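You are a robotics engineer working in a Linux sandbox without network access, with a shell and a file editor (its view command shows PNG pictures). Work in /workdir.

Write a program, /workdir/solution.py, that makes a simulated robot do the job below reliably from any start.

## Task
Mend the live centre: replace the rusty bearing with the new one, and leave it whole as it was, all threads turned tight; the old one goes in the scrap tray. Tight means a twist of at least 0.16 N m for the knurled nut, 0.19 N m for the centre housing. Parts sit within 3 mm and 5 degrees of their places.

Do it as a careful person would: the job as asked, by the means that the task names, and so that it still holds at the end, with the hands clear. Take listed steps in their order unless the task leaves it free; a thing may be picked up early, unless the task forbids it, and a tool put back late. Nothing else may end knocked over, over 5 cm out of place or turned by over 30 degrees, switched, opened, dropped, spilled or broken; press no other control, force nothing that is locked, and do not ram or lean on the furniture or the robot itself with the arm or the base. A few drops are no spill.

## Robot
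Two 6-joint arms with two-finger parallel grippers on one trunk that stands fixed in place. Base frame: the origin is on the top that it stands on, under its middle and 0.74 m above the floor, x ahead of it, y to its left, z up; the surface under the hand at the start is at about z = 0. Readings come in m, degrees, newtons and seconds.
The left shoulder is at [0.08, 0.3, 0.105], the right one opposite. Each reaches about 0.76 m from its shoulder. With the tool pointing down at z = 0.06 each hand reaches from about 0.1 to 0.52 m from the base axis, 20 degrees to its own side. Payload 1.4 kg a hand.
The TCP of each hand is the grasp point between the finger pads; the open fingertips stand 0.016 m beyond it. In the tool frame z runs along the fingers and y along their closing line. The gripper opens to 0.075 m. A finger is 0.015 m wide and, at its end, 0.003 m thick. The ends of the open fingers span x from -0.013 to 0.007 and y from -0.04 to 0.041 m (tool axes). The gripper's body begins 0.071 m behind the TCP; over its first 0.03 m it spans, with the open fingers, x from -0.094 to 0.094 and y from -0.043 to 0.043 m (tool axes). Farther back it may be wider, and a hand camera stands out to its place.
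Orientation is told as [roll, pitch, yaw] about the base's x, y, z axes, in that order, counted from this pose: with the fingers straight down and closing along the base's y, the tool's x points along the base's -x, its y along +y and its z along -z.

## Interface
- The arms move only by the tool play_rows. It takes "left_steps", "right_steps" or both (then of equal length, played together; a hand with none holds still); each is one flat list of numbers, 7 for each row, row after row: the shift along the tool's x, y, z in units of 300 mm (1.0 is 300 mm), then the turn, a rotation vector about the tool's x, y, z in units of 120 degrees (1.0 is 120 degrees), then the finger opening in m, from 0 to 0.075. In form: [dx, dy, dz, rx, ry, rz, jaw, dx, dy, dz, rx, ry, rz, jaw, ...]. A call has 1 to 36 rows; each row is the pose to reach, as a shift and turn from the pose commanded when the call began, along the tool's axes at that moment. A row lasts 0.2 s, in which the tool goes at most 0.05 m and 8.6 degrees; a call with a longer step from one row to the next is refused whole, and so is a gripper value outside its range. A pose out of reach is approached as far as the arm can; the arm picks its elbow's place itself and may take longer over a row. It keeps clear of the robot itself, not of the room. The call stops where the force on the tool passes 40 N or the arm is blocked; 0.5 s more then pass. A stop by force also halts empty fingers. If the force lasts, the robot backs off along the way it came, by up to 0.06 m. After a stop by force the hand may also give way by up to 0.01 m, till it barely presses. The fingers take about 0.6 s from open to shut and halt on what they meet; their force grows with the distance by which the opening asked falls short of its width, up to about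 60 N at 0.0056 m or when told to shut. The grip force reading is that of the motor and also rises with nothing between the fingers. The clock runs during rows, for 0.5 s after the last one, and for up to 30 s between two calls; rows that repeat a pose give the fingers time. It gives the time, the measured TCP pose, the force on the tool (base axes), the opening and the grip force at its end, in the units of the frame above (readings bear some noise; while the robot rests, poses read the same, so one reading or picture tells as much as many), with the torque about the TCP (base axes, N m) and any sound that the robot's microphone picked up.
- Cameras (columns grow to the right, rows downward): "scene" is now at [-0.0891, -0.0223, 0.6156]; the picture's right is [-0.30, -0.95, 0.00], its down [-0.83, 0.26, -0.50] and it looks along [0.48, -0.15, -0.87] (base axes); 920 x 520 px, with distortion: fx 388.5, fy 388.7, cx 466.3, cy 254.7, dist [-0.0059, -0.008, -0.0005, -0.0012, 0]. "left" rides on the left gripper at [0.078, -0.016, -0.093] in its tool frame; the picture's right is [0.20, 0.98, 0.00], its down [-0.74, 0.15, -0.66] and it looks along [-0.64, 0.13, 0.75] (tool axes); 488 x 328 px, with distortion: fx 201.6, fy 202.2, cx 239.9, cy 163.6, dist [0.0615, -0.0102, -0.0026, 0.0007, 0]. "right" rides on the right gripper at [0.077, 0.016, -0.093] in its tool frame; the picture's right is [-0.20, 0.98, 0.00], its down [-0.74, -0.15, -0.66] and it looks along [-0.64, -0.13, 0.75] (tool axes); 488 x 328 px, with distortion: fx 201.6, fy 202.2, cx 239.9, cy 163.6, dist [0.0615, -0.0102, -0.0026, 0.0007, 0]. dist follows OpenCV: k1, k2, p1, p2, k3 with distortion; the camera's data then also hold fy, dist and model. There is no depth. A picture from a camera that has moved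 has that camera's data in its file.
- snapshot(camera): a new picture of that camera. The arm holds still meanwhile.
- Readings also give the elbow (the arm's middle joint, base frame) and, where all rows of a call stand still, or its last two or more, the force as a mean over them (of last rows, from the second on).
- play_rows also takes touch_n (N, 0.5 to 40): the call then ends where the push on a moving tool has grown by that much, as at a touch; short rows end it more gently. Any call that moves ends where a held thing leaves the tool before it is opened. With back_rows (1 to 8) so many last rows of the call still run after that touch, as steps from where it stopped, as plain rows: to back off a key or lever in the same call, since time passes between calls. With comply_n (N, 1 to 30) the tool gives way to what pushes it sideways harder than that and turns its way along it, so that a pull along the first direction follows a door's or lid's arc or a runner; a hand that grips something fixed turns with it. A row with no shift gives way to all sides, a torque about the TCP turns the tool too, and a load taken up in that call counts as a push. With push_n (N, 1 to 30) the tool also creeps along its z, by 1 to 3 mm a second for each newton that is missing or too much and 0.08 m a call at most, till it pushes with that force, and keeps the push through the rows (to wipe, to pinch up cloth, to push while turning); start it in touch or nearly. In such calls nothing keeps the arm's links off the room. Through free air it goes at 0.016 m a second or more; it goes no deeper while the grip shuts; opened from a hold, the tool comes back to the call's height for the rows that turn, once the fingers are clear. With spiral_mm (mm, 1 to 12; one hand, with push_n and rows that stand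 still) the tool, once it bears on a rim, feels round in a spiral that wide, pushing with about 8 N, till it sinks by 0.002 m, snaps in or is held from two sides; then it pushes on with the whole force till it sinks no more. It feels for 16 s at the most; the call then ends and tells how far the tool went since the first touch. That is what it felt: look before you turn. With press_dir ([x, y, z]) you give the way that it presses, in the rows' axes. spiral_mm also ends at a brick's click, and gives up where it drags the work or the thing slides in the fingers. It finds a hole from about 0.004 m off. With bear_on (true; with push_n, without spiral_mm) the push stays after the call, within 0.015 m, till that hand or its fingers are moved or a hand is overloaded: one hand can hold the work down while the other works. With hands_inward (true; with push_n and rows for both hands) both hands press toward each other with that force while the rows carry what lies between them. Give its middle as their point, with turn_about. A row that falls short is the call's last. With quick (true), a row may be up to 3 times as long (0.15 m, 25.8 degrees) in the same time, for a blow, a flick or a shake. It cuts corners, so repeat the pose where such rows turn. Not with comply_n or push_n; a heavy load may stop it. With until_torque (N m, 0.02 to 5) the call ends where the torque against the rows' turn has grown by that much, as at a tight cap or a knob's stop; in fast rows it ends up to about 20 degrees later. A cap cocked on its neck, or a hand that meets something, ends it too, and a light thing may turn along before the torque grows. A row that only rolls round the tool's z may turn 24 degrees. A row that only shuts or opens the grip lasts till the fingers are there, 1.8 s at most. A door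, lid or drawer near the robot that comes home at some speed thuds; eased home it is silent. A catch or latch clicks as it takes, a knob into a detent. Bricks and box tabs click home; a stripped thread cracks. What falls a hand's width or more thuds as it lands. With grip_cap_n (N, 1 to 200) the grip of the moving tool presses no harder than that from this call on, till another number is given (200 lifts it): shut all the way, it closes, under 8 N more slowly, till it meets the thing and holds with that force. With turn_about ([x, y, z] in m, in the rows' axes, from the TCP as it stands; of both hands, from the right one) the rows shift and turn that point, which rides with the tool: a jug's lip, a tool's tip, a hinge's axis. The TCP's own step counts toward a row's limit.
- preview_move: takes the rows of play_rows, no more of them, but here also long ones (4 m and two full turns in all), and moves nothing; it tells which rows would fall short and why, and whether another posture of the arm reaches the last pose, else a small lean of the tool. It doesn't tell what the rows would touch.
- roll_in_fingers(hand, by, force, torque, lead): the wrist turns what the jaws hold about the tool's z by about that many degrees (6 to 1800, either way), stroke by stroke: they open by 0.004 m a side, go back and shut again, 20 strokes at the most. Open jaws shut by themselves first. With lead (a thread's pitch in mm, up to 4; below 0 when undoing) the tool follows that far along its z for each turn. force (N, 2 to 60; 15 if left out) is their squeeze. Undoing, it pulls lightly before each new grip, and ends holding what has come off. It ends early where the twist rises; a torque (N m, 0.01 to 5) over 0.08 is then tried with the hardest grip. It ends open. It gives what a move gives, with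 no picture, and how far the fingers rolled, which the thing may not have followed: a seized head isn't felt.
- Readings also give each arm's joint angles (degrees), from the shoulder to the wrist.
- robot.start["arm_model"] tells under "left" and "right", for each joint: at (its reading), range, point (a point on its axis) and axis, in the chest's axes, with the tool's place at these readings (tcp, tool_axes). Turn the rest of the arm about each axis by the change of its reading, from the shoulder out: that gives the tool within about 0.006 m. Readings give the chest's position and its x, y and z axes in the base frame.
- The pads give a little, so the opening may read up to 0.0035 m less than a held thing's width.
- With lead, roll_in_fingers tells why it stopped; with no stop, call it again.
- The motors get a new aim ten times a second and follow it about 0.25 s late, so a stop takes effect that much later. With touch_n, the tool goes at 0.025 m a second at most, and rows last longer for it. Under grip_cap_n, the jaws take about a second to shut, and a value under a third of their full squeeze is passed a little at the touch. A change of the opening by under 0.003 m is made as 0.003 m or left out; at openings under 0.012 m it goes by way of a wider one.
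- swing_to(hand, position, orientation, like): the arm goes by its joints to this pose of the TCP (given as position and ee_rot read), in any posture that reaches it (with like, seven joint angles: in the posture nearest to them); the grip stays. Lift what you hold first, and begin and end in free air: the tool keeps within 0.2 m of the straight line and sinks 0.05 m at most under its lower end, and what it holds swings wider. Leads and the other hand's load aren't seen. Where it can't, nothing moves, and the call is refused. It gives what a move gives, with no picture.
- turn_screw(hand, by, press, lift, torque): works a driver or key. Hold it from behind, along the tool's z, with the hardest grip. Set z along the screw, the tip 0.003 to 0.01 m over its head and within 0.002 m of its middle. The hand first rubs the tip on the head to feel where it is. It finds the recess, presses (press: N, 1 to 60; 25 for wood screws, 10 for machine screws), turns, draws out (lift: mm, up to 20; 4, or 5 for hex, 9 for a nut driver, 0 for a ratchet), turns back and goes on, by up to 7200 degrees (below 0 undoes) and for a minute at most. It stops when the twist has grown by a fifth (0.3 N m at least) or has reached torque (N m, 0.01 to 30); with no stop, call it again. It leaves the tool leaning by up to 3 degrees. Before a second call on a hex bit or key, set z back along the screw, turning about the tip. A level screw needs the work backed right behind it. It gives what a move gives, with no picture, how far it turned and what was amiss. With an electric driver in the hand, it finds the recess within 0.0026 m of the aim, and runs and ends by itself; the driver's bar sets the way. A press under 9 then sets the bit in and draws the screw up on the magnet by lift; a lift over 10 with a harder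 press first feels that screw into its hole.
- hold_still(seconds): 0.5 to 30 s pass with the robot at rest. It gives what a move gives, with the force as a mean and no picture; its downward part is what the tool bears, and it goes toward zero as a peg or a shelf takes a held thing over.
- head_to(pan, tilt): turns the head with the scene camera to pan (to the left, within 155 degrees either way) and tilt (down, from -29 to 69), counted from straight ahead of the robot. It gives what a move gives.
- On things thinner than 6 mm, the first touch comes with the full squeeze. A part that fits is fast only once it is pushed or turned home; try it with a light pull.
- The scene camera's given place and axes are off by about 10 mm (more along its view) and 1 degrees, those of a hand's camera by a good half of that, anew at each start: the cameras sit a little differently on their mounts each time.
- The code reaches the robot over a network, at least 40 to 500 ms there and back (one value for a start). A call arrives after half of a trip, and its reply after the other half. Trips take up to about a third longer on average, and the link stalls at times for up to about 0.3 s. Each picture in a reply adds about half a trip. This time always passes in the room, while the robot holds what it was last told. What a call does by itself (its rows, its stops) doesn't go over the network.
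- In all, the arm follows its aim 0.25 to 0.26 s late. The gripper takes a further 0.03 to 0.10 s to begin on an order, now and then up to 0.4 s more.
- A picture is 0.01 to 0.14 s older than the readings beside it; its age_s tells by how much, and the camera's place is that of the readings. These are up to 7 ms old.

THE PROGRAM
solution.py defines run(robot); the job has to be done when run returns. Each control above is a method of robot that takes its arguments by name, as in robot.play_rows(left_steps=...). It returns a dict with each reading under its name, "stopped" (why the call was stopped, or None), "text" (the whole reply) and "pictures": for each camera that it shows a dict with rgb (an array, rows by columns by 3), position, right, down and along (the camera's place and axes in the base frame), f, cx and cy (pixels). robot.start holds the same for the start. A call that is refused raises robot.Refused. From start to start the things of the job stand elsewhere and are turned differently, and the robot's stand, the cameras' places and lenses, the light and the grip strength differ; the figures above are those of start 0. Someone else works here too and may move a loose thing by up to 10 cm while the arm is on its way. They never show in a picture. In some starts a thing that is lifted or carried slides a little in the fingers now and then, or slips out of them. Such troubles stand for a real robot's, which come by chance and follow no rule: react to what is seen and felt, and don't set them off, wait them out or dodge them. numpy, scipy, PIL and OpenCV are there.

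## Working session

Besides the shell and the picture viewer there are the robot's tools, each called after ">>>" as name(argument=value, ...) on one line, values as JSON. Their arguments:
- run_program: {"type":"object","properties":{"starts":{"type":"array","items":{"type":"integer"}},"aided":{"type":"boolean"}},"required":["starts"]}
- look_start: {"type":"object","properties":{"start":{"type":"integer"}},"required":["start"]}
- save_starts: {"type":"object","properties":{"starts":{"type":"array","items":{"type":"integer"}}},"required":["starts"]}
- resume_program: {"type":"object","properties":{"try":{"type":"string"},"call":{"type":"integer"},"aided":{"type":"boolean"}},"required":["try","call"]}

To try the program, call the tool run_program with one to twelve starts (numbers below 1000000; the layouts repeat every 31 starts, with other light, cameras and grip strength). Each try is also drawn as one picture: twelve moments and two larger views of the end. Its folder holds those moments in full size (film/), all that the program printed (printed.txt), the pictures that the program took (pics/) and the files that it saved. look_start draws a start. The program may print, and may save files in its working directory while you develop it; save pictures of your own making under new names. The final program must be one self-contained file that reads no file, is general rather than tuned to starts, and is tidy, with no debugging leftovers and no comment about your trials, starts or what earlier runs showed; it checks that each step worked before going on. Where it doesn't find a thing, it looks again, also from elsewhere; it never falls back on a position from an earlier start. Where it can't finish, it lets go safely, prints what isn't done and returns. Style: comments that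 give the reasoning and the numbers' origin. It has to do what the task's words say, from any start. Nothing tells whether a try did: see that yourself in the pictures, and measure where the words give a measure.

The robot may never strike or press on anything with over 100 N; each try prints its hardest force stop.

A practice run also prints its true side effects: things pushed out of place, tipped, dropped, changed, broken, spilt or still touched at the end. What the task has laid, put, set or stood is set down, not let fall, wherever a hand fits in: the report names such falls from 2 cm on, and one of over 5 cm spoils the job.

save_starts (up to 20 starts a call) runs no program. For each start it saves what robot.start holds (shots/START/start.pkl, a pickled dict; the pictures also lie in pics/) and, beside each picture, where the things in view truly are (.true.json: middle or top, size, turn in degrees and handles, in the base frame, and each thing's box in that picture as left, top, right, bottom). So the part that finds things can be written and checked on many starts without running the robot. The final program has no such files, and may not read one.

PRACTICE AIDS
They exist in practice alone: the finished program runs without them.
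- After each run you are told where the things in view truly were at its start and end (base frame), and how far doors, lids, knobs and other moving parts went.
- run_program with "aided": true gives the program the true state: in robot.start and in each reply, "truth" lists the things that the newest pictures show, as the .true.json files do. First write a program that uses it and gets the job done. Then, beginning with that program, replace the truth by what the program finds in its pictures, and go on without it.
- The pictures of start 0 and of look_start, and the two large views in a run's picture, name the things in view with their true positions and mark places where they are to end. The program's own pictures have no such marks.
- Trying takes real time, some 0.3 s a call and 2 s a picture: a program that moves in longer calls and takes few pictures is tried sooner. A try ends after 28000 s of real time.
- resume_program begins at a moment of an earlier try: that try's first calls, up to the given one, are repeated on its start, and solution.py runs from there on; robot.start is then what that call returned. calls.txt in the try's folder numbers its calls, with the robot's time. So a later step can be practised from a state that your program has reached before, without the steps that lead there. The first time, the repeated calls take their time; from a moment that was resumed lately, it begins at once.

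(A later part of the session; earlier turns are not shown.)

>>> run_program(starts=[9,14,25,5,12,22], aided=true)

```text
start 9: the program crashed; ended at 401 s after 190 calls; force stops 0; side effects: lc nut is still touched; picture: runs/029_start9/film.png
truly, at the start (base frame, m): new bearing middle [0.135, 0.129, 0.006], turned 16.0 degrees; centre housing middle [0.19, -0.06, 0.124], turned -90.0 degrees; scrap tray middle [0.2, -0.39, 0.013], turned -88.0 degrees; leaflet middle [0.419, -0.011, 0.133], turned -94.0 degrees
truly, at the end (base frame, m): new bearing middle [0.135, 0.129, 0.006], turned 16.0 degrees; brass sleeve middle [0.19, -0.06, 0.07], turned -89.0 degrees; thrust race middle [0.19, -0.06, 0.083], turned -89.0 degrees; red bearing middle [0.19, -0.06, 0.102], turned -89.0 degrees; green seal middle [0.19, -0.06, 0.11], turned -87.0 degrees; knurled nut middle [0.19, -0.06, 0.13], turned 40.0 degrees; centre housing middle [0.164, -0.54, 0.078], turned 158.0 degrees; rusty bearing middle [0.19, -0.06, 0.058], turned -89.0 degrees; leaflet middle [0.419, -0.011, 0.133], turned -94.0 degrees; scrap tray middle [0.2, -0.39, 0.013], turned -88.0 degrees
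Traceback (most recent call last):
  File "solution.py", line 1766, in run
    try: _run(Logged(robot))
         ~~~~^^^^^^^^^^^^^^^
  File "solution.py", line 1700, in run
    cycle(job.nut,2); job.carry(job.nut,job.park)
    ~~~~~^^^^^^^^^^^
  File "solution.py", line 1697, in cycle
    if part.mounted and j==0: job.take_off(part)
                              ~~~~~~~~~~~~^^^^^^
  File "solution.py", line 1477, in take_off
    self.unscrew(part)
    ~~~~~~~~~~~~^^^^^^
  File "solution.py", line 1645, in unscrew
    self.stroke(part, low, high, tilt, HARD_GRIP)
    ~~~~~~~~~~~^^^^^^^^^^^^^^^^^^^^^^^^^^^^^^^^^^
  File "solution.py", line 1624, in stroke
    raise Trouble("the fingers lost it in turning")
<run_path>.Trouble: the fingers lost it in turning

start 14: the program crashed; ended at 343 s after 199 calls; force stops 0; side effects: lc nut on the floor; picture: runs/029_start14/film.png
truly, at the start (base frame, m): new bearing middle [0.081, 0.091, 0.006], turned -179.0 degrees; centre housing middle [0.19, 0.09, 0.124], turned -90.0 degrees; scrap top [0.2, -0.24, 0.004], turned -88.0 degrees; leaflet middle [0.444, 0.205, 0.133], turned -70.0 degrees; scrap tray middle [0.2, -0.24, 0.013], turned -88.0 degrees
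truly, at the end (base frame, m): new bearing middle [0.081, 0.091, 0.006], turned -179.0 degrees; brass sleeve middle [0.19, 0.09, 0.07], turned -89.0 degrees; thrust race middle [0.19, 0.09, 0.083], turned -87.0 degrees; red bearing middle [0.19, 0.09, 0.102], turned -85.0 degrees; green seal middle [0.195, -0.031, 0.004], turned -88.0 degrees; rusty bearing middle [0.19, 0.09, 0.058], turned -89.0 degrees; scrap top [0.2, -0.24, 0.004], turned -88.0 degrees; leaflet middle [0.444, 0.205, 0.133], turned -70.0 degrees; scrap tray middle [0.2, -0.24, 0.013], turned -88.0 degrees
Looking for the knurled nut.
Traceback (most recent call last):
  File "solution.py", line 1766, in run
    try: _run(Logged(robot))
         ~~~~^^^^^^^^^^^^^^^
  File "solution.py", line 1700, in run
    cycle(job.nut,2); job.carry(job.nut,job.park)
    ~~~~~^^^^^^^^^^^
  File "solution.py", line 1694, in cycle
    job.take_up_housing() if part is job.housing else job.take_up(part,arm)
                                                      ~~~~~~~~~~~^^^^^^^^^^
  File "solution.py", line 1353, in take_up
    if self.sight_loose(arm, part):
       ~~~~~~~~~~~~~~~~^^^^^^^^^^^
  File "solution.py", line 1374, in sight_loose
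    self.search(lambda view: self.spy(part, view), part.name, expected)
    ~~~~~~~~~~~^^^^^^^^^^^^^^^^^^^^^^^^^^^^^^^^^^^^^^^^^^^^^^^^^^^^^^^^
  File "solution.py", line 1189, in search
    raise Trouble(f"the {name} is not to be found")
<run_path>.Trouble: the knurled nut is not to be found

start 25: the program crashed; ended at 896 s after 557 calls; force stops 0; side effects: none; picture: runs/029_start25/film.png
truly, at the start (base frame, m): new bearing middle [0.209, 0.073, 0.006], turned 175.0 degrees; centre housing middle [0.19, -0.11, 0.124], turned -90.0 degrees; scrap tray middle [0.2, -0.44, 0.013], turned -88.0 degrees; leaflet middle [0.409, -0.004, 0.133], turned -77.0 degrees
truly, at the end (base frame, m): new bearing middle [0.209, 0.073, 0.006], turned 175.0 degrees; centre housing middle [0.19, -0.11, 0.129], turned -55.0 degrees; scrap top [0.2, -0.44, 0.004], turned -88.0 degrees; leaflet middle [0.409, -0.004, 0.133], turned -77.0 degrees; scrap tray middle [0.2, -0.44, 0.013], turned -88.0 degrees
Centre housing: it came down on something; trying again.
Centre housing: it came down on something; trying again.
The knurled nut did not go on; trying again.
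The knurled nut did not go on; trying again.
The knurled nut is tight.
Looking for the centre housing.
Centre housing: the centre housing slipped out; trying again.
Centre housing: the hand has no room there; trying again.
Centre housing: the hand has no room there; trying again.
Centre housing: the hand has no room there; trying again.
Centre housing: the hand has no room there; trying again.
Centre housing: the hand has no room there; trying again.
Centre housing: the hand has no room there; trying again.
Centre housing: the hand has no room there; trying again.
Centre housing: the hand has no room there; trying again.
Centre housing: the hand has no room there; trying again.
Centre housing: the hand has no room there; trying again.
Centre housing: the hand has no room there; trying again.
Centre housing: the hand has no room there; trying again.
Centre housing: the hand has no room there; trying again.
Centre housing: the hand has no room there; trying again.
Traceback (most recent call last):
  File "solution.py", line 1766, in run
    try: _run(Logged(robot))
         ~~~~^^^^^^^^^^^^^^^
  File "solution.py", line 1702, in run
    job.carry(job.nut,job.mount); job.carry(job.housing,job.mount)
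                                  ~~~~~~~~~^^^^^^^^^^^^^^^^^^^^^^^
  File "solution.py", line 1307, in carry
    raise Trouble(f"the {part.name} would not go where it belongs")
<run_path>.Trouble: the centre housing would not go where it belongs

start 5: the program crashed; ended at 1838 s after 1053 calls; force stops 4, the hardest at 52 N; side effects: none; picture: runs/029_start5/film.png
truly, at the start (base frame, m): new bearing middle [0.175, 0.037, 0.006], turned 51.0 degrees; centre housing middle [0.19, -0.21, 0.124], turned -90.0 degrees; scrap top [0.2, -0.54, 0.004], turned -88.0 degrees; leaflet middle [0.442, -0.198, 0.133], turned -87.0 degrees; scrap tray middle [0.2, -0.54, 0.013], turned -88.0 degrees
truly, at the end (base frame, m): new bearing middle [0.175, 0.037, 0.006], turned 51.0 degrees; centre housing middle [0.19, -0.21, 0.129], turned 104.0 degrees; scrap top [0.2, -0.54, 0.004], turned -88.0 degrees; leaflet middle [0.442, -0.198, 0.133], turned -87.0 degrees; scrap tray middle [0.2, -0.54, 0.013], turned -88.0 degrees
The knurled nut is tight.
Centre housing: it turns without getting tight; trying again.
Centre housing: it turns without getting tight; trying again.
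Centre housing: the centre housing slipped out; trying again.
Centre housing: it turns without getting tight; trying again.
Centre housing: it turns without getting tight; trying again.
The centre housing did not go on; trying again.
The centre housing did not go on; trying again.
The centre housing did not go on; trying again.
The centre housing did not go on; trying again.
The centre housing did not go on; trying again.
Traceback (most recent call last):
  File "solution.py", line 1766, in run
    try: _run(Logged(robot))
         ~~~~^^^^^^^^^^^^^^^
  File "solution.py", line 1702, in run
    job.carry(job.nut,job.mount); job.carry(job.housing,job.mount)
                                  ~~~~~~~~~^^^^^^^^^^^^^^^^^^^^^^^
  File "solution.py", line 1307, in carry
    raise Trouble(f"the {part.name} would not go where it belongs")
<run_path>.Trouble: the centre housing would not go where it belongs

start 12: the program ran to its end; ended at 951 s after 558 calls; force stops 0; side effects: none; picture: runs/029_start12/film.png
truly, at the start (base frame, m): new bearing middle [0.287, -0.085, 0.006], turned -60.0 degrees; centre housing middle [0.19, -0.16, 0.124], turned -90.0 degrees; leaflet middle [0.448, -0.104, 0.133], turned -88.0 degrees; scrap tray middle [0.2, -0.49, 0.013], turned -88.0 degrees
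truly, at the end (base frame, m): new bearing middle [0.287, -0.085, 0.006], turned -60.0 degrees; centre housing middle [0.19, -0.16, 0.124], turned 165.0 degrees; scrap top [0.2, -0.49, 0.004], turned -88.0 degrees; leaflet middle [0.448, -0.104, 0.133], turned -88.0 degrees; scrap tray middle [0.2, -0.49, 0.013], turned -88.0 degrees
Looking for the knurled nut.
The knurled nut is tight.
The centre housing did not go on; trying again.
The centre housing is tight.

start 22: the program crashed; ended at 2148 s after 1225 calls; force stops 0; side effects: none; picture: runs/029_start22/film.png
truly, at the start (base frame, m): new bearing middle [0.137, 0.081, 0.006], turned -164.0 degrees; centre housing middle [0.19, 0.19, 0.124], turned -90.0 degrees; scrap top [0.2, -0.14, 0.004], turned -88.0 degrees; leaflet middle [0.438, 0.245, 0.133], turned -107.0 degrees; scrap tray middle [0.2, -0.14, 0.013], turned -88.0 degrees
truly, at the end (base frame, m): new bearing middle [0.137, 0.081, 0.006], turned -164.0 degrees; brass sleeve middle [0.19, 0.19, 0.07], turned -89.0 degrees; thrust race middle [0.19, 0.19, 0.083], turned -90.0 degrees; red bearing middle [0.19, 0.19, 0.102], turned -93.0 degrees; green seal middle [0.19, 0.19, 0.11], turned -34.0 degrees; knurled nut middle [0.154, 0.287, 0.006], turned -16.0 degrees; centre housing middle [0.137, 0.593, 0.078], turned -73.0 degrees; rusty bearing middle [0.19, 0.19, 0.058], turned -89.0 degrees; scrap top [0.2, -0.14, 0.004], turned -88.0 degrees; leaflet middle [0.438, 0.245, 0.133], turned -107.0 degrees; scrap tray middle [0.2, -0.14, 0.013], turned -88.0 degrees
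on; trying again.
The knurled nut did not go on; trying again.
The knurled nut did not go on; trying again.
The knurled nut did not go on; trying again.
The knurled nut did not go on; trying again.
The knurled nut did not go on; trying again.
The knurled nut did not go on; trying again.
The knurled nut did not go on; trying again.
The knurled nut did not go on; trying again.
The knurled nut did not go on; trying again.
The knurled nut did not go on; trying again.
The knurled nut did not go on; trying again.
The knurled nut did not go on; trying again.
The knurled nut did not go on; trying again.
The knurled nut did not go on; trying again.
The knurled nut did not go on; trying again.
The knurled nut did not go on; trying again.
The knurled nut did not go on; trying again.
The knurled nut did not go on; trying again.
The knurled nut did not go on; trying again.
The knurled nut did not go on; trying again.
The knurled nut did not go on; trying again.
Knurled nut: the knurled nut slipped out; trying again.
The knurled nut did not go on; trying again.
The knurled nut did not go on; trying again.
The knurled nut did not go on; trying again.
The knurled nut did not go on; trying again.
The knurled nut did not go on; trying again.
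The knurled nut did not go on; trying again.
The knurled nut did not go on; trying again.
The knurled nut did not go on; trying again.
The knurled nut did not go on; trying again.
The knurled nut did not go on; trying again.
The knurled nut did not go on; trying again.
The knurled nut did not go on; trying again.
The knurled nut did not go on; trying again.
The knurled nut did not go on; trying again.
The knurled nut did not go on; trying again.
The knurled nut did not go on; trying again.
The knurled nut did not go on; trying again.
Knurled nut: the fingers missed it; trying again.
Traceback (most recent call last):
  File "solution.py", line 1766, in run
    try: _run(Logged(robot))
         ~~~~^^^^^^^^^^^^^^^
  File "solution.py", line 1702, in run
    job.carry(job.nut,job.mount); job.carry(job.housing,job.mount)
    ~~~~~~~~~^^^^^^^^^^^^^^^^^^^
  File "solution.py", line 1307, in carry
    raise Trouble(f"the {part.name} would not go where it belongs")
<run_path>.Trouble: the knurled nut would not go where it belongs
```

```bash
cd /workdir; for s in 9 14 25 5 12; do echo ==== $s; grep -E "CYCLE|mounted |plumb|dipped|pull|PRINT|held est" runs/029_start$s/out.txt | awk '/plumb/{n++; last=$0; next} /held est/{h=$0; next} /dipped/{sub(/ +plumb miss/,"",last); sub(/ +held est-true mm/,"",h); print "   n=" n, last, "|", h, "|", $0; n=0; next} /mounted/{sub(/\] \[.*\] off/,"] off"); sub(/tint.*/,""); print; next} {print}' | cut -c1-170 | head -42; done
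```

```text
==== 9
--- CYCLE centre housing 0
  mounted centre housing [0.58: o0.58 c0.74 t0.85] off [ 0.15 -0.79  0.95] 
  mounted centre housing [0.71: o0.71 c0.85 t0.80] off [1.72 0.84 1.68] 
   n=4  [ 0.36 -0.1 ] over 9.8 |  [2.96 1.55 4.32] tilt est 3.2 true 1 |   dipped to [ -1.45  -0.8  -11.13]
  mounted centre housing [0.67: o0.67 c0.84 t0.81] off [1.29 0.65 1.97] 
   n=6  [ 0.45 -0.54] over 2.8 |  [1.82 1.52 3.42] tilt est 1.8 true 0 |   dipped to [  0.32  -0.24 -11.64]
  mounted centre housing [0.61: o0.61 c0.83 t0.79] off [1.16 0.72 1.64] 
--- CYCLE knurled nut 0
  mounted knurled nut [0.82: o0.82 c0.96 t0.97] off [ 1.48  0.8  -0.96] 
  mounted knurled nut [0.79: o0.79 c0.95 t0.90] off [ 4.71 -0.64 -0.69] 
   n=1  [-0.5  -0.05] over 8.9 |  [ 1.46  1.38 -1.05] tilt est 1.6 true 2 |   dipped to [ 0.4   0.06 -3.32]
  pull: rose 0.6
  mounted knurled nut [0.82: o0.82 c0.97 t0.97] off [ 1.15  0.39 -1.2 ] 
  mounted knurled nut [0.82: o0.82 c0.97 t0.96] off [ 1.2   0.29 -0.32] 
    if part.mounted and j==0: job.take_off(part)
==== 14
--- CYCLE centre housing 0
  mounted centre housing [0.72: o0.72 c0.81 t0.85] off [0.04 0.67 1.2 ] 
  mounted centre housing [0.76: o0.76 c0.85 t0.83] off [1.07 0.49 2.69] 
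   n=4  [-0.17 -0.44] over 9.6 |  [3.17 0.68 4.06] tilt est 4.2 true 2 |   dipped to [ -0.79   0.57 -11.51]
  mounted centre housing [0.76: o0.76 c0.84 t0.82] off [ 0.36 -0.09  2.79] 
   n=6  [-1.32  0.53] over 9.1 |  [3.25 0.86 3.61] tilt est 3.4 true 2 |   dipped to [ -0.28   0.82 -13.15]
  mounted centre housing [0.75: o0.75 c0.85 t0.82] off [ 0.83 -0.34  2.27] 
--- CYCLE knurled nut 0
  mounted knurled nut [0.82: o0.82 c0.95 t0.94] off [ 1.45 -0.95 -0.63] 
  mounted knurled nut [0.17: o0.39 c0.66 t0.09] off [ -2.59   0.85 -14.02] 
  mounted knurled nut [0.24: o0.24 c0.59 t0.31] off [-5.66  1.11 -8.82] 
  mounted knurled nut [0.25: o0.45 c0.64 t0.13] off [ -2.37   0.49 -14.84] 
  mounted knurled nut [0.18: o0.55 c0.65 t0.09] off [ -2.31   0.8  -15.1 ] 
  mounted knurled nut [0.17: o0.17 c0.42 t0.39] off [2.89 1.82 0.25] 
  mounted knurled nut [0.29: o0.36 c0.65 t0.15] off [ -2.39   0.23 -15.07] 
  mounted knurled nut [0.24: o0.24 c0.46 t0.42] off [ 3.08  1.99 -0.58] 
PRINT Looking for the knurled nut.
==== 25
--- CYCLE centre housing 0
  mounted centre housing [0.69: o0.69 c0.76 t0.86] off [ 0.21 -0.78  0.94] 
  mounted centre housing [0.83: o0.83 c0.84 t0.81] off [1.18 0.54 2.08] 
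PRINT Centre housing: it came down on something; trying again.
   n=6  [-1.24 -0.03] over 4.8 |  [1.75 1.13 2.76] tilt est 3.2 true 2 |   dipped to [  0.98  -0.67 -11.76]
  mounted centre housing [0.79: o0.79 c0.84 t0.79] off [1.1  0.32 2.48] 
   n=6  [-0.01  0.68] over 8.2 |  [2.27 1.43 4.07] tilt est 4.5 true 3 |   dipped to [ -0.2   -2.53 -13.5 ]
  mounted centre housing [0.72: o0.72 c0.85 t0.81] off [1.2  0.43 2.63] 
PRINT Centre housing: it came down on something; trying again.
--- CYCLE knurled nut 0
  mounted knurled nut [0.79: o0.79 c0.97 t0.96] off [ 0.94  0.09 -0.12] 
  mounted knurled nut [0.79: o0.79 c0.96 t0.90] off [ 0.16  0.09 -0.25] 
   n=3  [-0.37 -0.13] over 6.6 |  [ 1.75  0.13 -0.58] tilt est 2.3 true 2 |   dipped to [-0.83  0.1  -3.35]
  pull: rose 0.9
  mounted knurled nut [0.79: o0.79 c0.96 t0.90] off [ 0.63  0.23 -0.45] 
  mounted knurled nut [0.88: o0.88 c0.97 t0.96] off [0.78 0.04 0.51] 
  mounted knurled nut [0.82: o0.82 c0.96 t0.91] off [ 0.19  0.32 -0.18] 
   n=2  [-0.02  0.1 ] over 5.7 |  [ 1.41  1.02 -0.41] tilt est 2.2 true 2 |   dipped to [-0.59  0.18 -3.26]
  pull: rose 0.4
--- CYCLE knurled nut 1
  mounted knurled nut [0.82: o0.82 c0.96 t0.90] off [ 0.44  0.2  -0.3 ] 
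  mounted knurled nut [0.82: o0.82 c0.97 t0.96] off [0.75 0.15 0.52] 
  mounted knurled nut [0.82: o0.82 c0.95 t0.90] off [ 0.36  0.46 -0.32] 
   n=3  [ 0.   -0.18] over 7.8 |  [ 1.24  1.05 -1.37] tilt est 2.2 true 2 |   dipped to [-1.15  0.3  -3.43]
  pull: rose 0.6
  mounted knurled nut [0.79: o0.79 c0.95 t0.90] off [ 0.69  0.52 -0.68] 
  mounted knurled nut [0.88: o0.88 c0.97 t0.96] off [0.76 0.12 0.57] 
  mounted knurled nut [0.79: o0.79 c0.96 t0.90] off [ 0.09  0.18 -0.15] 
   n=4  [-0.38 -0.16] over 7.0 |  [ 1.7   1.12 -1.17] tilt est 2.4 true 3 |   dipped to [-0.94  0.55 -3.26]
  pull: rose 0.8
  mounted knurled nut [0.79: o0.79 c0.95 t0.90] off [ 0.55  0.34 -0.35] 
  mounted knurled nut [0.82: o0.82 c0.97 t0.96] off [0.91 0.1  0.58] 
  mounted knurled nut [0.79: o0.79 c0.95 t0.91] off [ 0.26  0.17 -0.31] 
--- CYCLE green seal 0
  mounted green seal [0.85: o0.85 c0.93 t0.88] off [-0.05 -1.6   1.75] 
   n=5  [-0.31  0.31] over 8.9 |  [0.9  0.61 0.69] tilt est 2.4 true 2 |   dipped to [  0.21  -1.27 -10.14]
  mounted green seal [0.97: o0.97 c0.94 t0.89] off [-0.56 -1.62  1.82] 
   n=2  [0.06 0.46] over 8.5 |  [1.63 0.48 0.35] tilt est 2.5 true 2 |   dipped to [-0.55 -1.25 -9.72]
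--- CYCLE green seal 1
  mounted green seal [0.85: o0.85 c0.94 t0.89] off [-0.25 -1.51  1.66] 
   n=5  [ 0.08 -0.53] over 5.8 |  [ 1.8   0.73 -0.35] tilt est 3.7 true 3 |   dipped to [ 0.11 -0.38 -9.5 ]
  mounted green seal [0.94: o0.94 c0.94 t0.89] off [-0.4  -1.38  1.8 ] 
==== 5
--- CYCLE centre housing 0
  mounted centre housing [0.65: o0.65 c0.80 t0.81] off [ 1.33  0.14 -4.1 ] 
  mounted centre housing [0.81: o0.81 c0.87 t0.79] off [-0.11  0.13  2.09] 
   n=6  [ 0.77 -0.33] over 4.4 |  [1.19 0.47 2.41] tilt est 2.3 true 1 |   dipped to [ -0.21  -0.92 -12.79]
  mounted centre housing [0.88: o0.88 c0.81 t0.79] off [-0.06  0.76  1.23] 
   n=3  [-0.54 -0.09] over 11.1 |  [1.1  1.08 4.08] tilt est 3.4 true 2 |   dipped to [  0.42  -2.7  -12.14]
  mounted centre housing [0.89: o0.89 c0.81 t0.80] off [0.13 0.09 1.41] 
--- CYCLE knurled nut 0
  mounted knurled nut [0.76: o0.76 c0.95 t0.87] off [ 0.8  -0.07 -0.13] 
  mounted knurled nut [0.82: o0.82 c0.96 t0.88] off [ 0.46 -0.1  -0.3 ] 
   n=5  [0.08 0.54] over 9.9 |  [ 2.38 -0.07 -0.25] tilt est 2.1 true 2 |   dipped to [-1.03 -1.02 -3.1 ]
  pull: rose 0.6
  mounted knurled nut [0.76: o0.76 c0.96 t0.88] off [ 0.83 -0.   -0.54] 
  mounted knurled nut [0.82: o0.82 c0.95 t0.87] off [ 0.54 -0.22  0.55] 
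  mounted knurled nut [0.82: o0.82 c0.96 t0.89] off [ 0.72 -0.08 -0.18] 
   n=3  [-0.38 -0.26] over 9.1 |  [ 2.09 -0.16 -0.05] tilt est 1.5 true 2 |   dipped to [-0.94 -1.04 -2.36]
  pull: rose 0.5
--- CYCLE knurled nut 1
  mounted knurled nut [0.85: o0.85 c0.96 t0.87] off [ 0.71 -0.01 -0.33] 
  mounted knurled nut [0.82: o0.82 c0.96 t0.88] off [ 0.9  -0.12  0.33] 
  mounted knurled nut [0.79: o0.79 c0.96 t0.89] off [ 0.76 -0.05 -0.35] 
   n=3  [-0.08  0.26] over 6.8 |  [ 1.25 -0.28 -0.28] tilt est 1.1 true 2 |   dipped to [-0.84 -0.73 -2.88]
  pull: rose 0.6
  mounted knurled nut [0.76: o0.76 c0.96 t0.88] off [ 0.89 -0.04 -0.56] 
  mounted knurled nut [0.85: o0.85 c0.96 t0.87] off [ 0.75 -0.15  0.45] 
  mounted knurled nut [0.88: o0.88 c0.96 t0.89] off [ 0.68  0.08 -0.2 ] 
   n=3  [-0.28 -0.14] over 9.9 |  [ 1.8  -0.43 -0.25] tilt est 1.7 true 2 |   dipped to [-1.38 -1.48 -2.69]
  pull: rose 0.7
  mounted knurled nut [0.82: o0.82 c0.96 t0.88] off [ 0.89 -0.1  -0.49] 
  mounted knurled nut [0.79: o0.79 c0.95 t0.89] off [ 0.8  -0.09  0.4 ] 
  mounted knurled nut [0.82: o0.82 c0.96 t0.89] off [ 0.66 -0.05 -0.25] 
--- CYCLE green seal 0
  mounted green seal [0.79: o0.79 c0.94 t0.79] off [-1.64 -1.22  2.45] 
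   n=2  [ 0.3  -0.07] over 9.8 |  [ 0.93 -1.04  0.92] tilt est 1.7 true 1 |   dipped to [ -0.63  -1.41 -10.5 ]
  mounted green seal [0.85: o0.85 c0.95 t0.80] off [-2.16 -1.03  2.71] 
   n=2  [0.47 0.16] over 11.3 |  [ 1.34 -0.58  0.41] tilt est 2.5 true 2 |   dipped to [ -1.28  -1.5  -10.52]
--- CYCLE green seal 1
  mounted green seal [0.94: o0.94 c0.93 t0.81] off [-1.77 -0.87  2.06] 
   n=6  [-1.24 -0.15] over 7.1 |  [ 1.   -0.57  0.27] tilt est 2.3 true 2 |   dipped to [  0.41  -1.23 -10.57]
  mounted green seal [0.88: o0.88 c0.94 t0.79] off [-1.88 -0.86  2.17] 
   n=3  [-0.19 -0.19] over 12.0 |  [ 0.82 -0.37  0.12] tilt est 2.2 true 2 |   dipped to [ -0.71  -1.85 -11.26]
   n=2  [0.59 0.1 ] over 6.9 |  [ 1.32 -0.8   0.02] tilt est 1.0 true 2 |   dipped to [-0.72 -1.01 -3.67]
==== 12
--- CYCLE centre housing 0
  mounted centre housing [0.78: o0.78 c0.75 t0.81] off [-1.11 -1.39  0.89] 
  mounted centre housing [0.79: o0.79 c0.85 t0.78] off [-1.   -1.11  2.36] 
   n=6  [-0.41  0.32] over 10.2 |  [-1.36 -1.4   2.5 ] tilt est 1.4 true 0 |   dipped to [  2.14  -3.22 -11.32]
  mounted centre housing [0.88: o0.88 c0.85 t0.77] off [-1.69 -0.43  1.91] 
   n=6  [-0.19 -0.17] over 11.5 |  [-0.48 -1.11  3.78] tilt est 1.7 true 1 |   dipped to [  0.11  -1.87 -10.56]
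  mounted centre housing [0.86: o0.86 c0.85 t0.78] off [-0.68 -1.04  2.08] 
--- CYCLE knurled nut 0
  mounted knurled nut [0.85: o0.85 c0.96 t0.93] off [ 0.26 -0.35  0.07] 
  mounted knurled nut [0.85: o0.85 c0.95 t0.94] off [ 0.1  -0.28  0.36] 
   n=6  [0.03 0.51] over 9.4 |  [ 1.56 -1.22 -0.49] tilt est 2.2 true 2 |   dipped to [-0.31 -0.43 -2.58]
  pull: rose 0.1
  mounted knurled nut [0.85: o0.85 c0.96 t0.94] off [ 0.29 -0.59 -0.14] 
  mounted knurled nut [0.82: o0.82 c0.96 t0.92] off [ 0.18 -0.51  0.81] 
  mounted knurled nut [0.82: o0.82 c0.96 t0.94] off [ 0.1  -0.41  0.  ] 
   n=3  [ 0.24 -0.41] over 9.8 |  [ 1.32 -1.43 -0.18] tilt est 2.5 true 3 |   dipped to [-0.48 -0.7  -2.57]
  pull: rose 0.7
--- CYCLE knurled nut 1
  mounted knurled nut [0.82: o0.82 c0.97 t0.95] off [ 0.38 -0.58 -0.33] 
  mounted knurled nut [0.82: o0.82 c0.96 t0.91] off [ 0.56 -0.42  0.55] 
  mounted knurled nut [0.85: o0.85 c0.96 t0.93] off [ 0.33 -0.95 -0.05] 
   n=4  [ 0.47 -0.26] over 9.2 |  [ 1.19 -0.45 -0.75] tilt est 2.0 true 3 |   dipped to [-0.33 -0.54 -2.97]
  pull: rose 1.1
  mounted knurled nut [0.85: o0.85 c0.97 t0.95] off [ 0.12 -0.66 -0.01] 
  mounted knurled nut [0.82: o0.82 c0.96 t0.92] off [ 0.42 -0.32  0.46] 
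  mounted knurled nut [0.85: o0.85 c0.96 t0.94] off [ 0.11 -0.36 -0.02] 
   n=3  [-0.12  0.  ] over 8.9 |  [ 1.79 -0.75 -0.  ] tilt est 2.6 true 3 |   dipped to [-0.4  -0.72 -2.58]
  pull: rose 0.6
  mounted knurled nut [0.85: o0.85 c0.96 t0.94] off [ 0.66 -0.46 -0.41] 
  mounted knurled nut [0.79: o0.79 c0.96 t0.92] off [ 0.47 -0.29  0.45] 
  mounted knurled nut [0.82: o0.82 c0.96 t0.94] off [ 0.   -0.51  0.21] 
--- CYCLE green seal 0
  mounted green seal [0.94: o0.94 c0.94 t0.86] off [-1.63 -1.68  2.48] 
  mounted green seal [0.85: o0.85 c0.95 t0.87] off [-1.88 -1.85  2.58] 
   n=4  [ 0.1  -0.37] over 11.2 |  [ 0.16 -1.35  0.49] tilt est 3.2 true 3 |   dipped to [-1.49 -0.5  -9.29]
  mounted green seal [0.85: o0.85 c0.94 t0.88] off [-2.   -2.31  2.78] 
   n=4  [-0.13  0.21] over 12.3 |  [ 0.23 -2.14  0.56] tilt est 2.9 true 3 |   dipped to [-1.4  -1.38 -8.23]
--- CYCLE green seal 1
  mounted green seal [0.91: o0.91 c0.94 t0.87] off [-1.7  -2.13  2.58] 
   n=6  [-0.05  0.7 ] over 9.8 |  [ 1.56 -1.21  0.03] tilt est 3.1 true 3 |   dipped to [-0.54 -1.15 -8.34]
  mounted green seal [0.79: o0.79 c0.95 t0.88] off [-2.16 -2.34  3.31] 
   n=4  [0.36 0.24] over 11.3 |  [ 1.96 -0.98  0.56] tilt est 2.2 true 2 |   dipped to [-0.83 -1.17 -9.67]
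```

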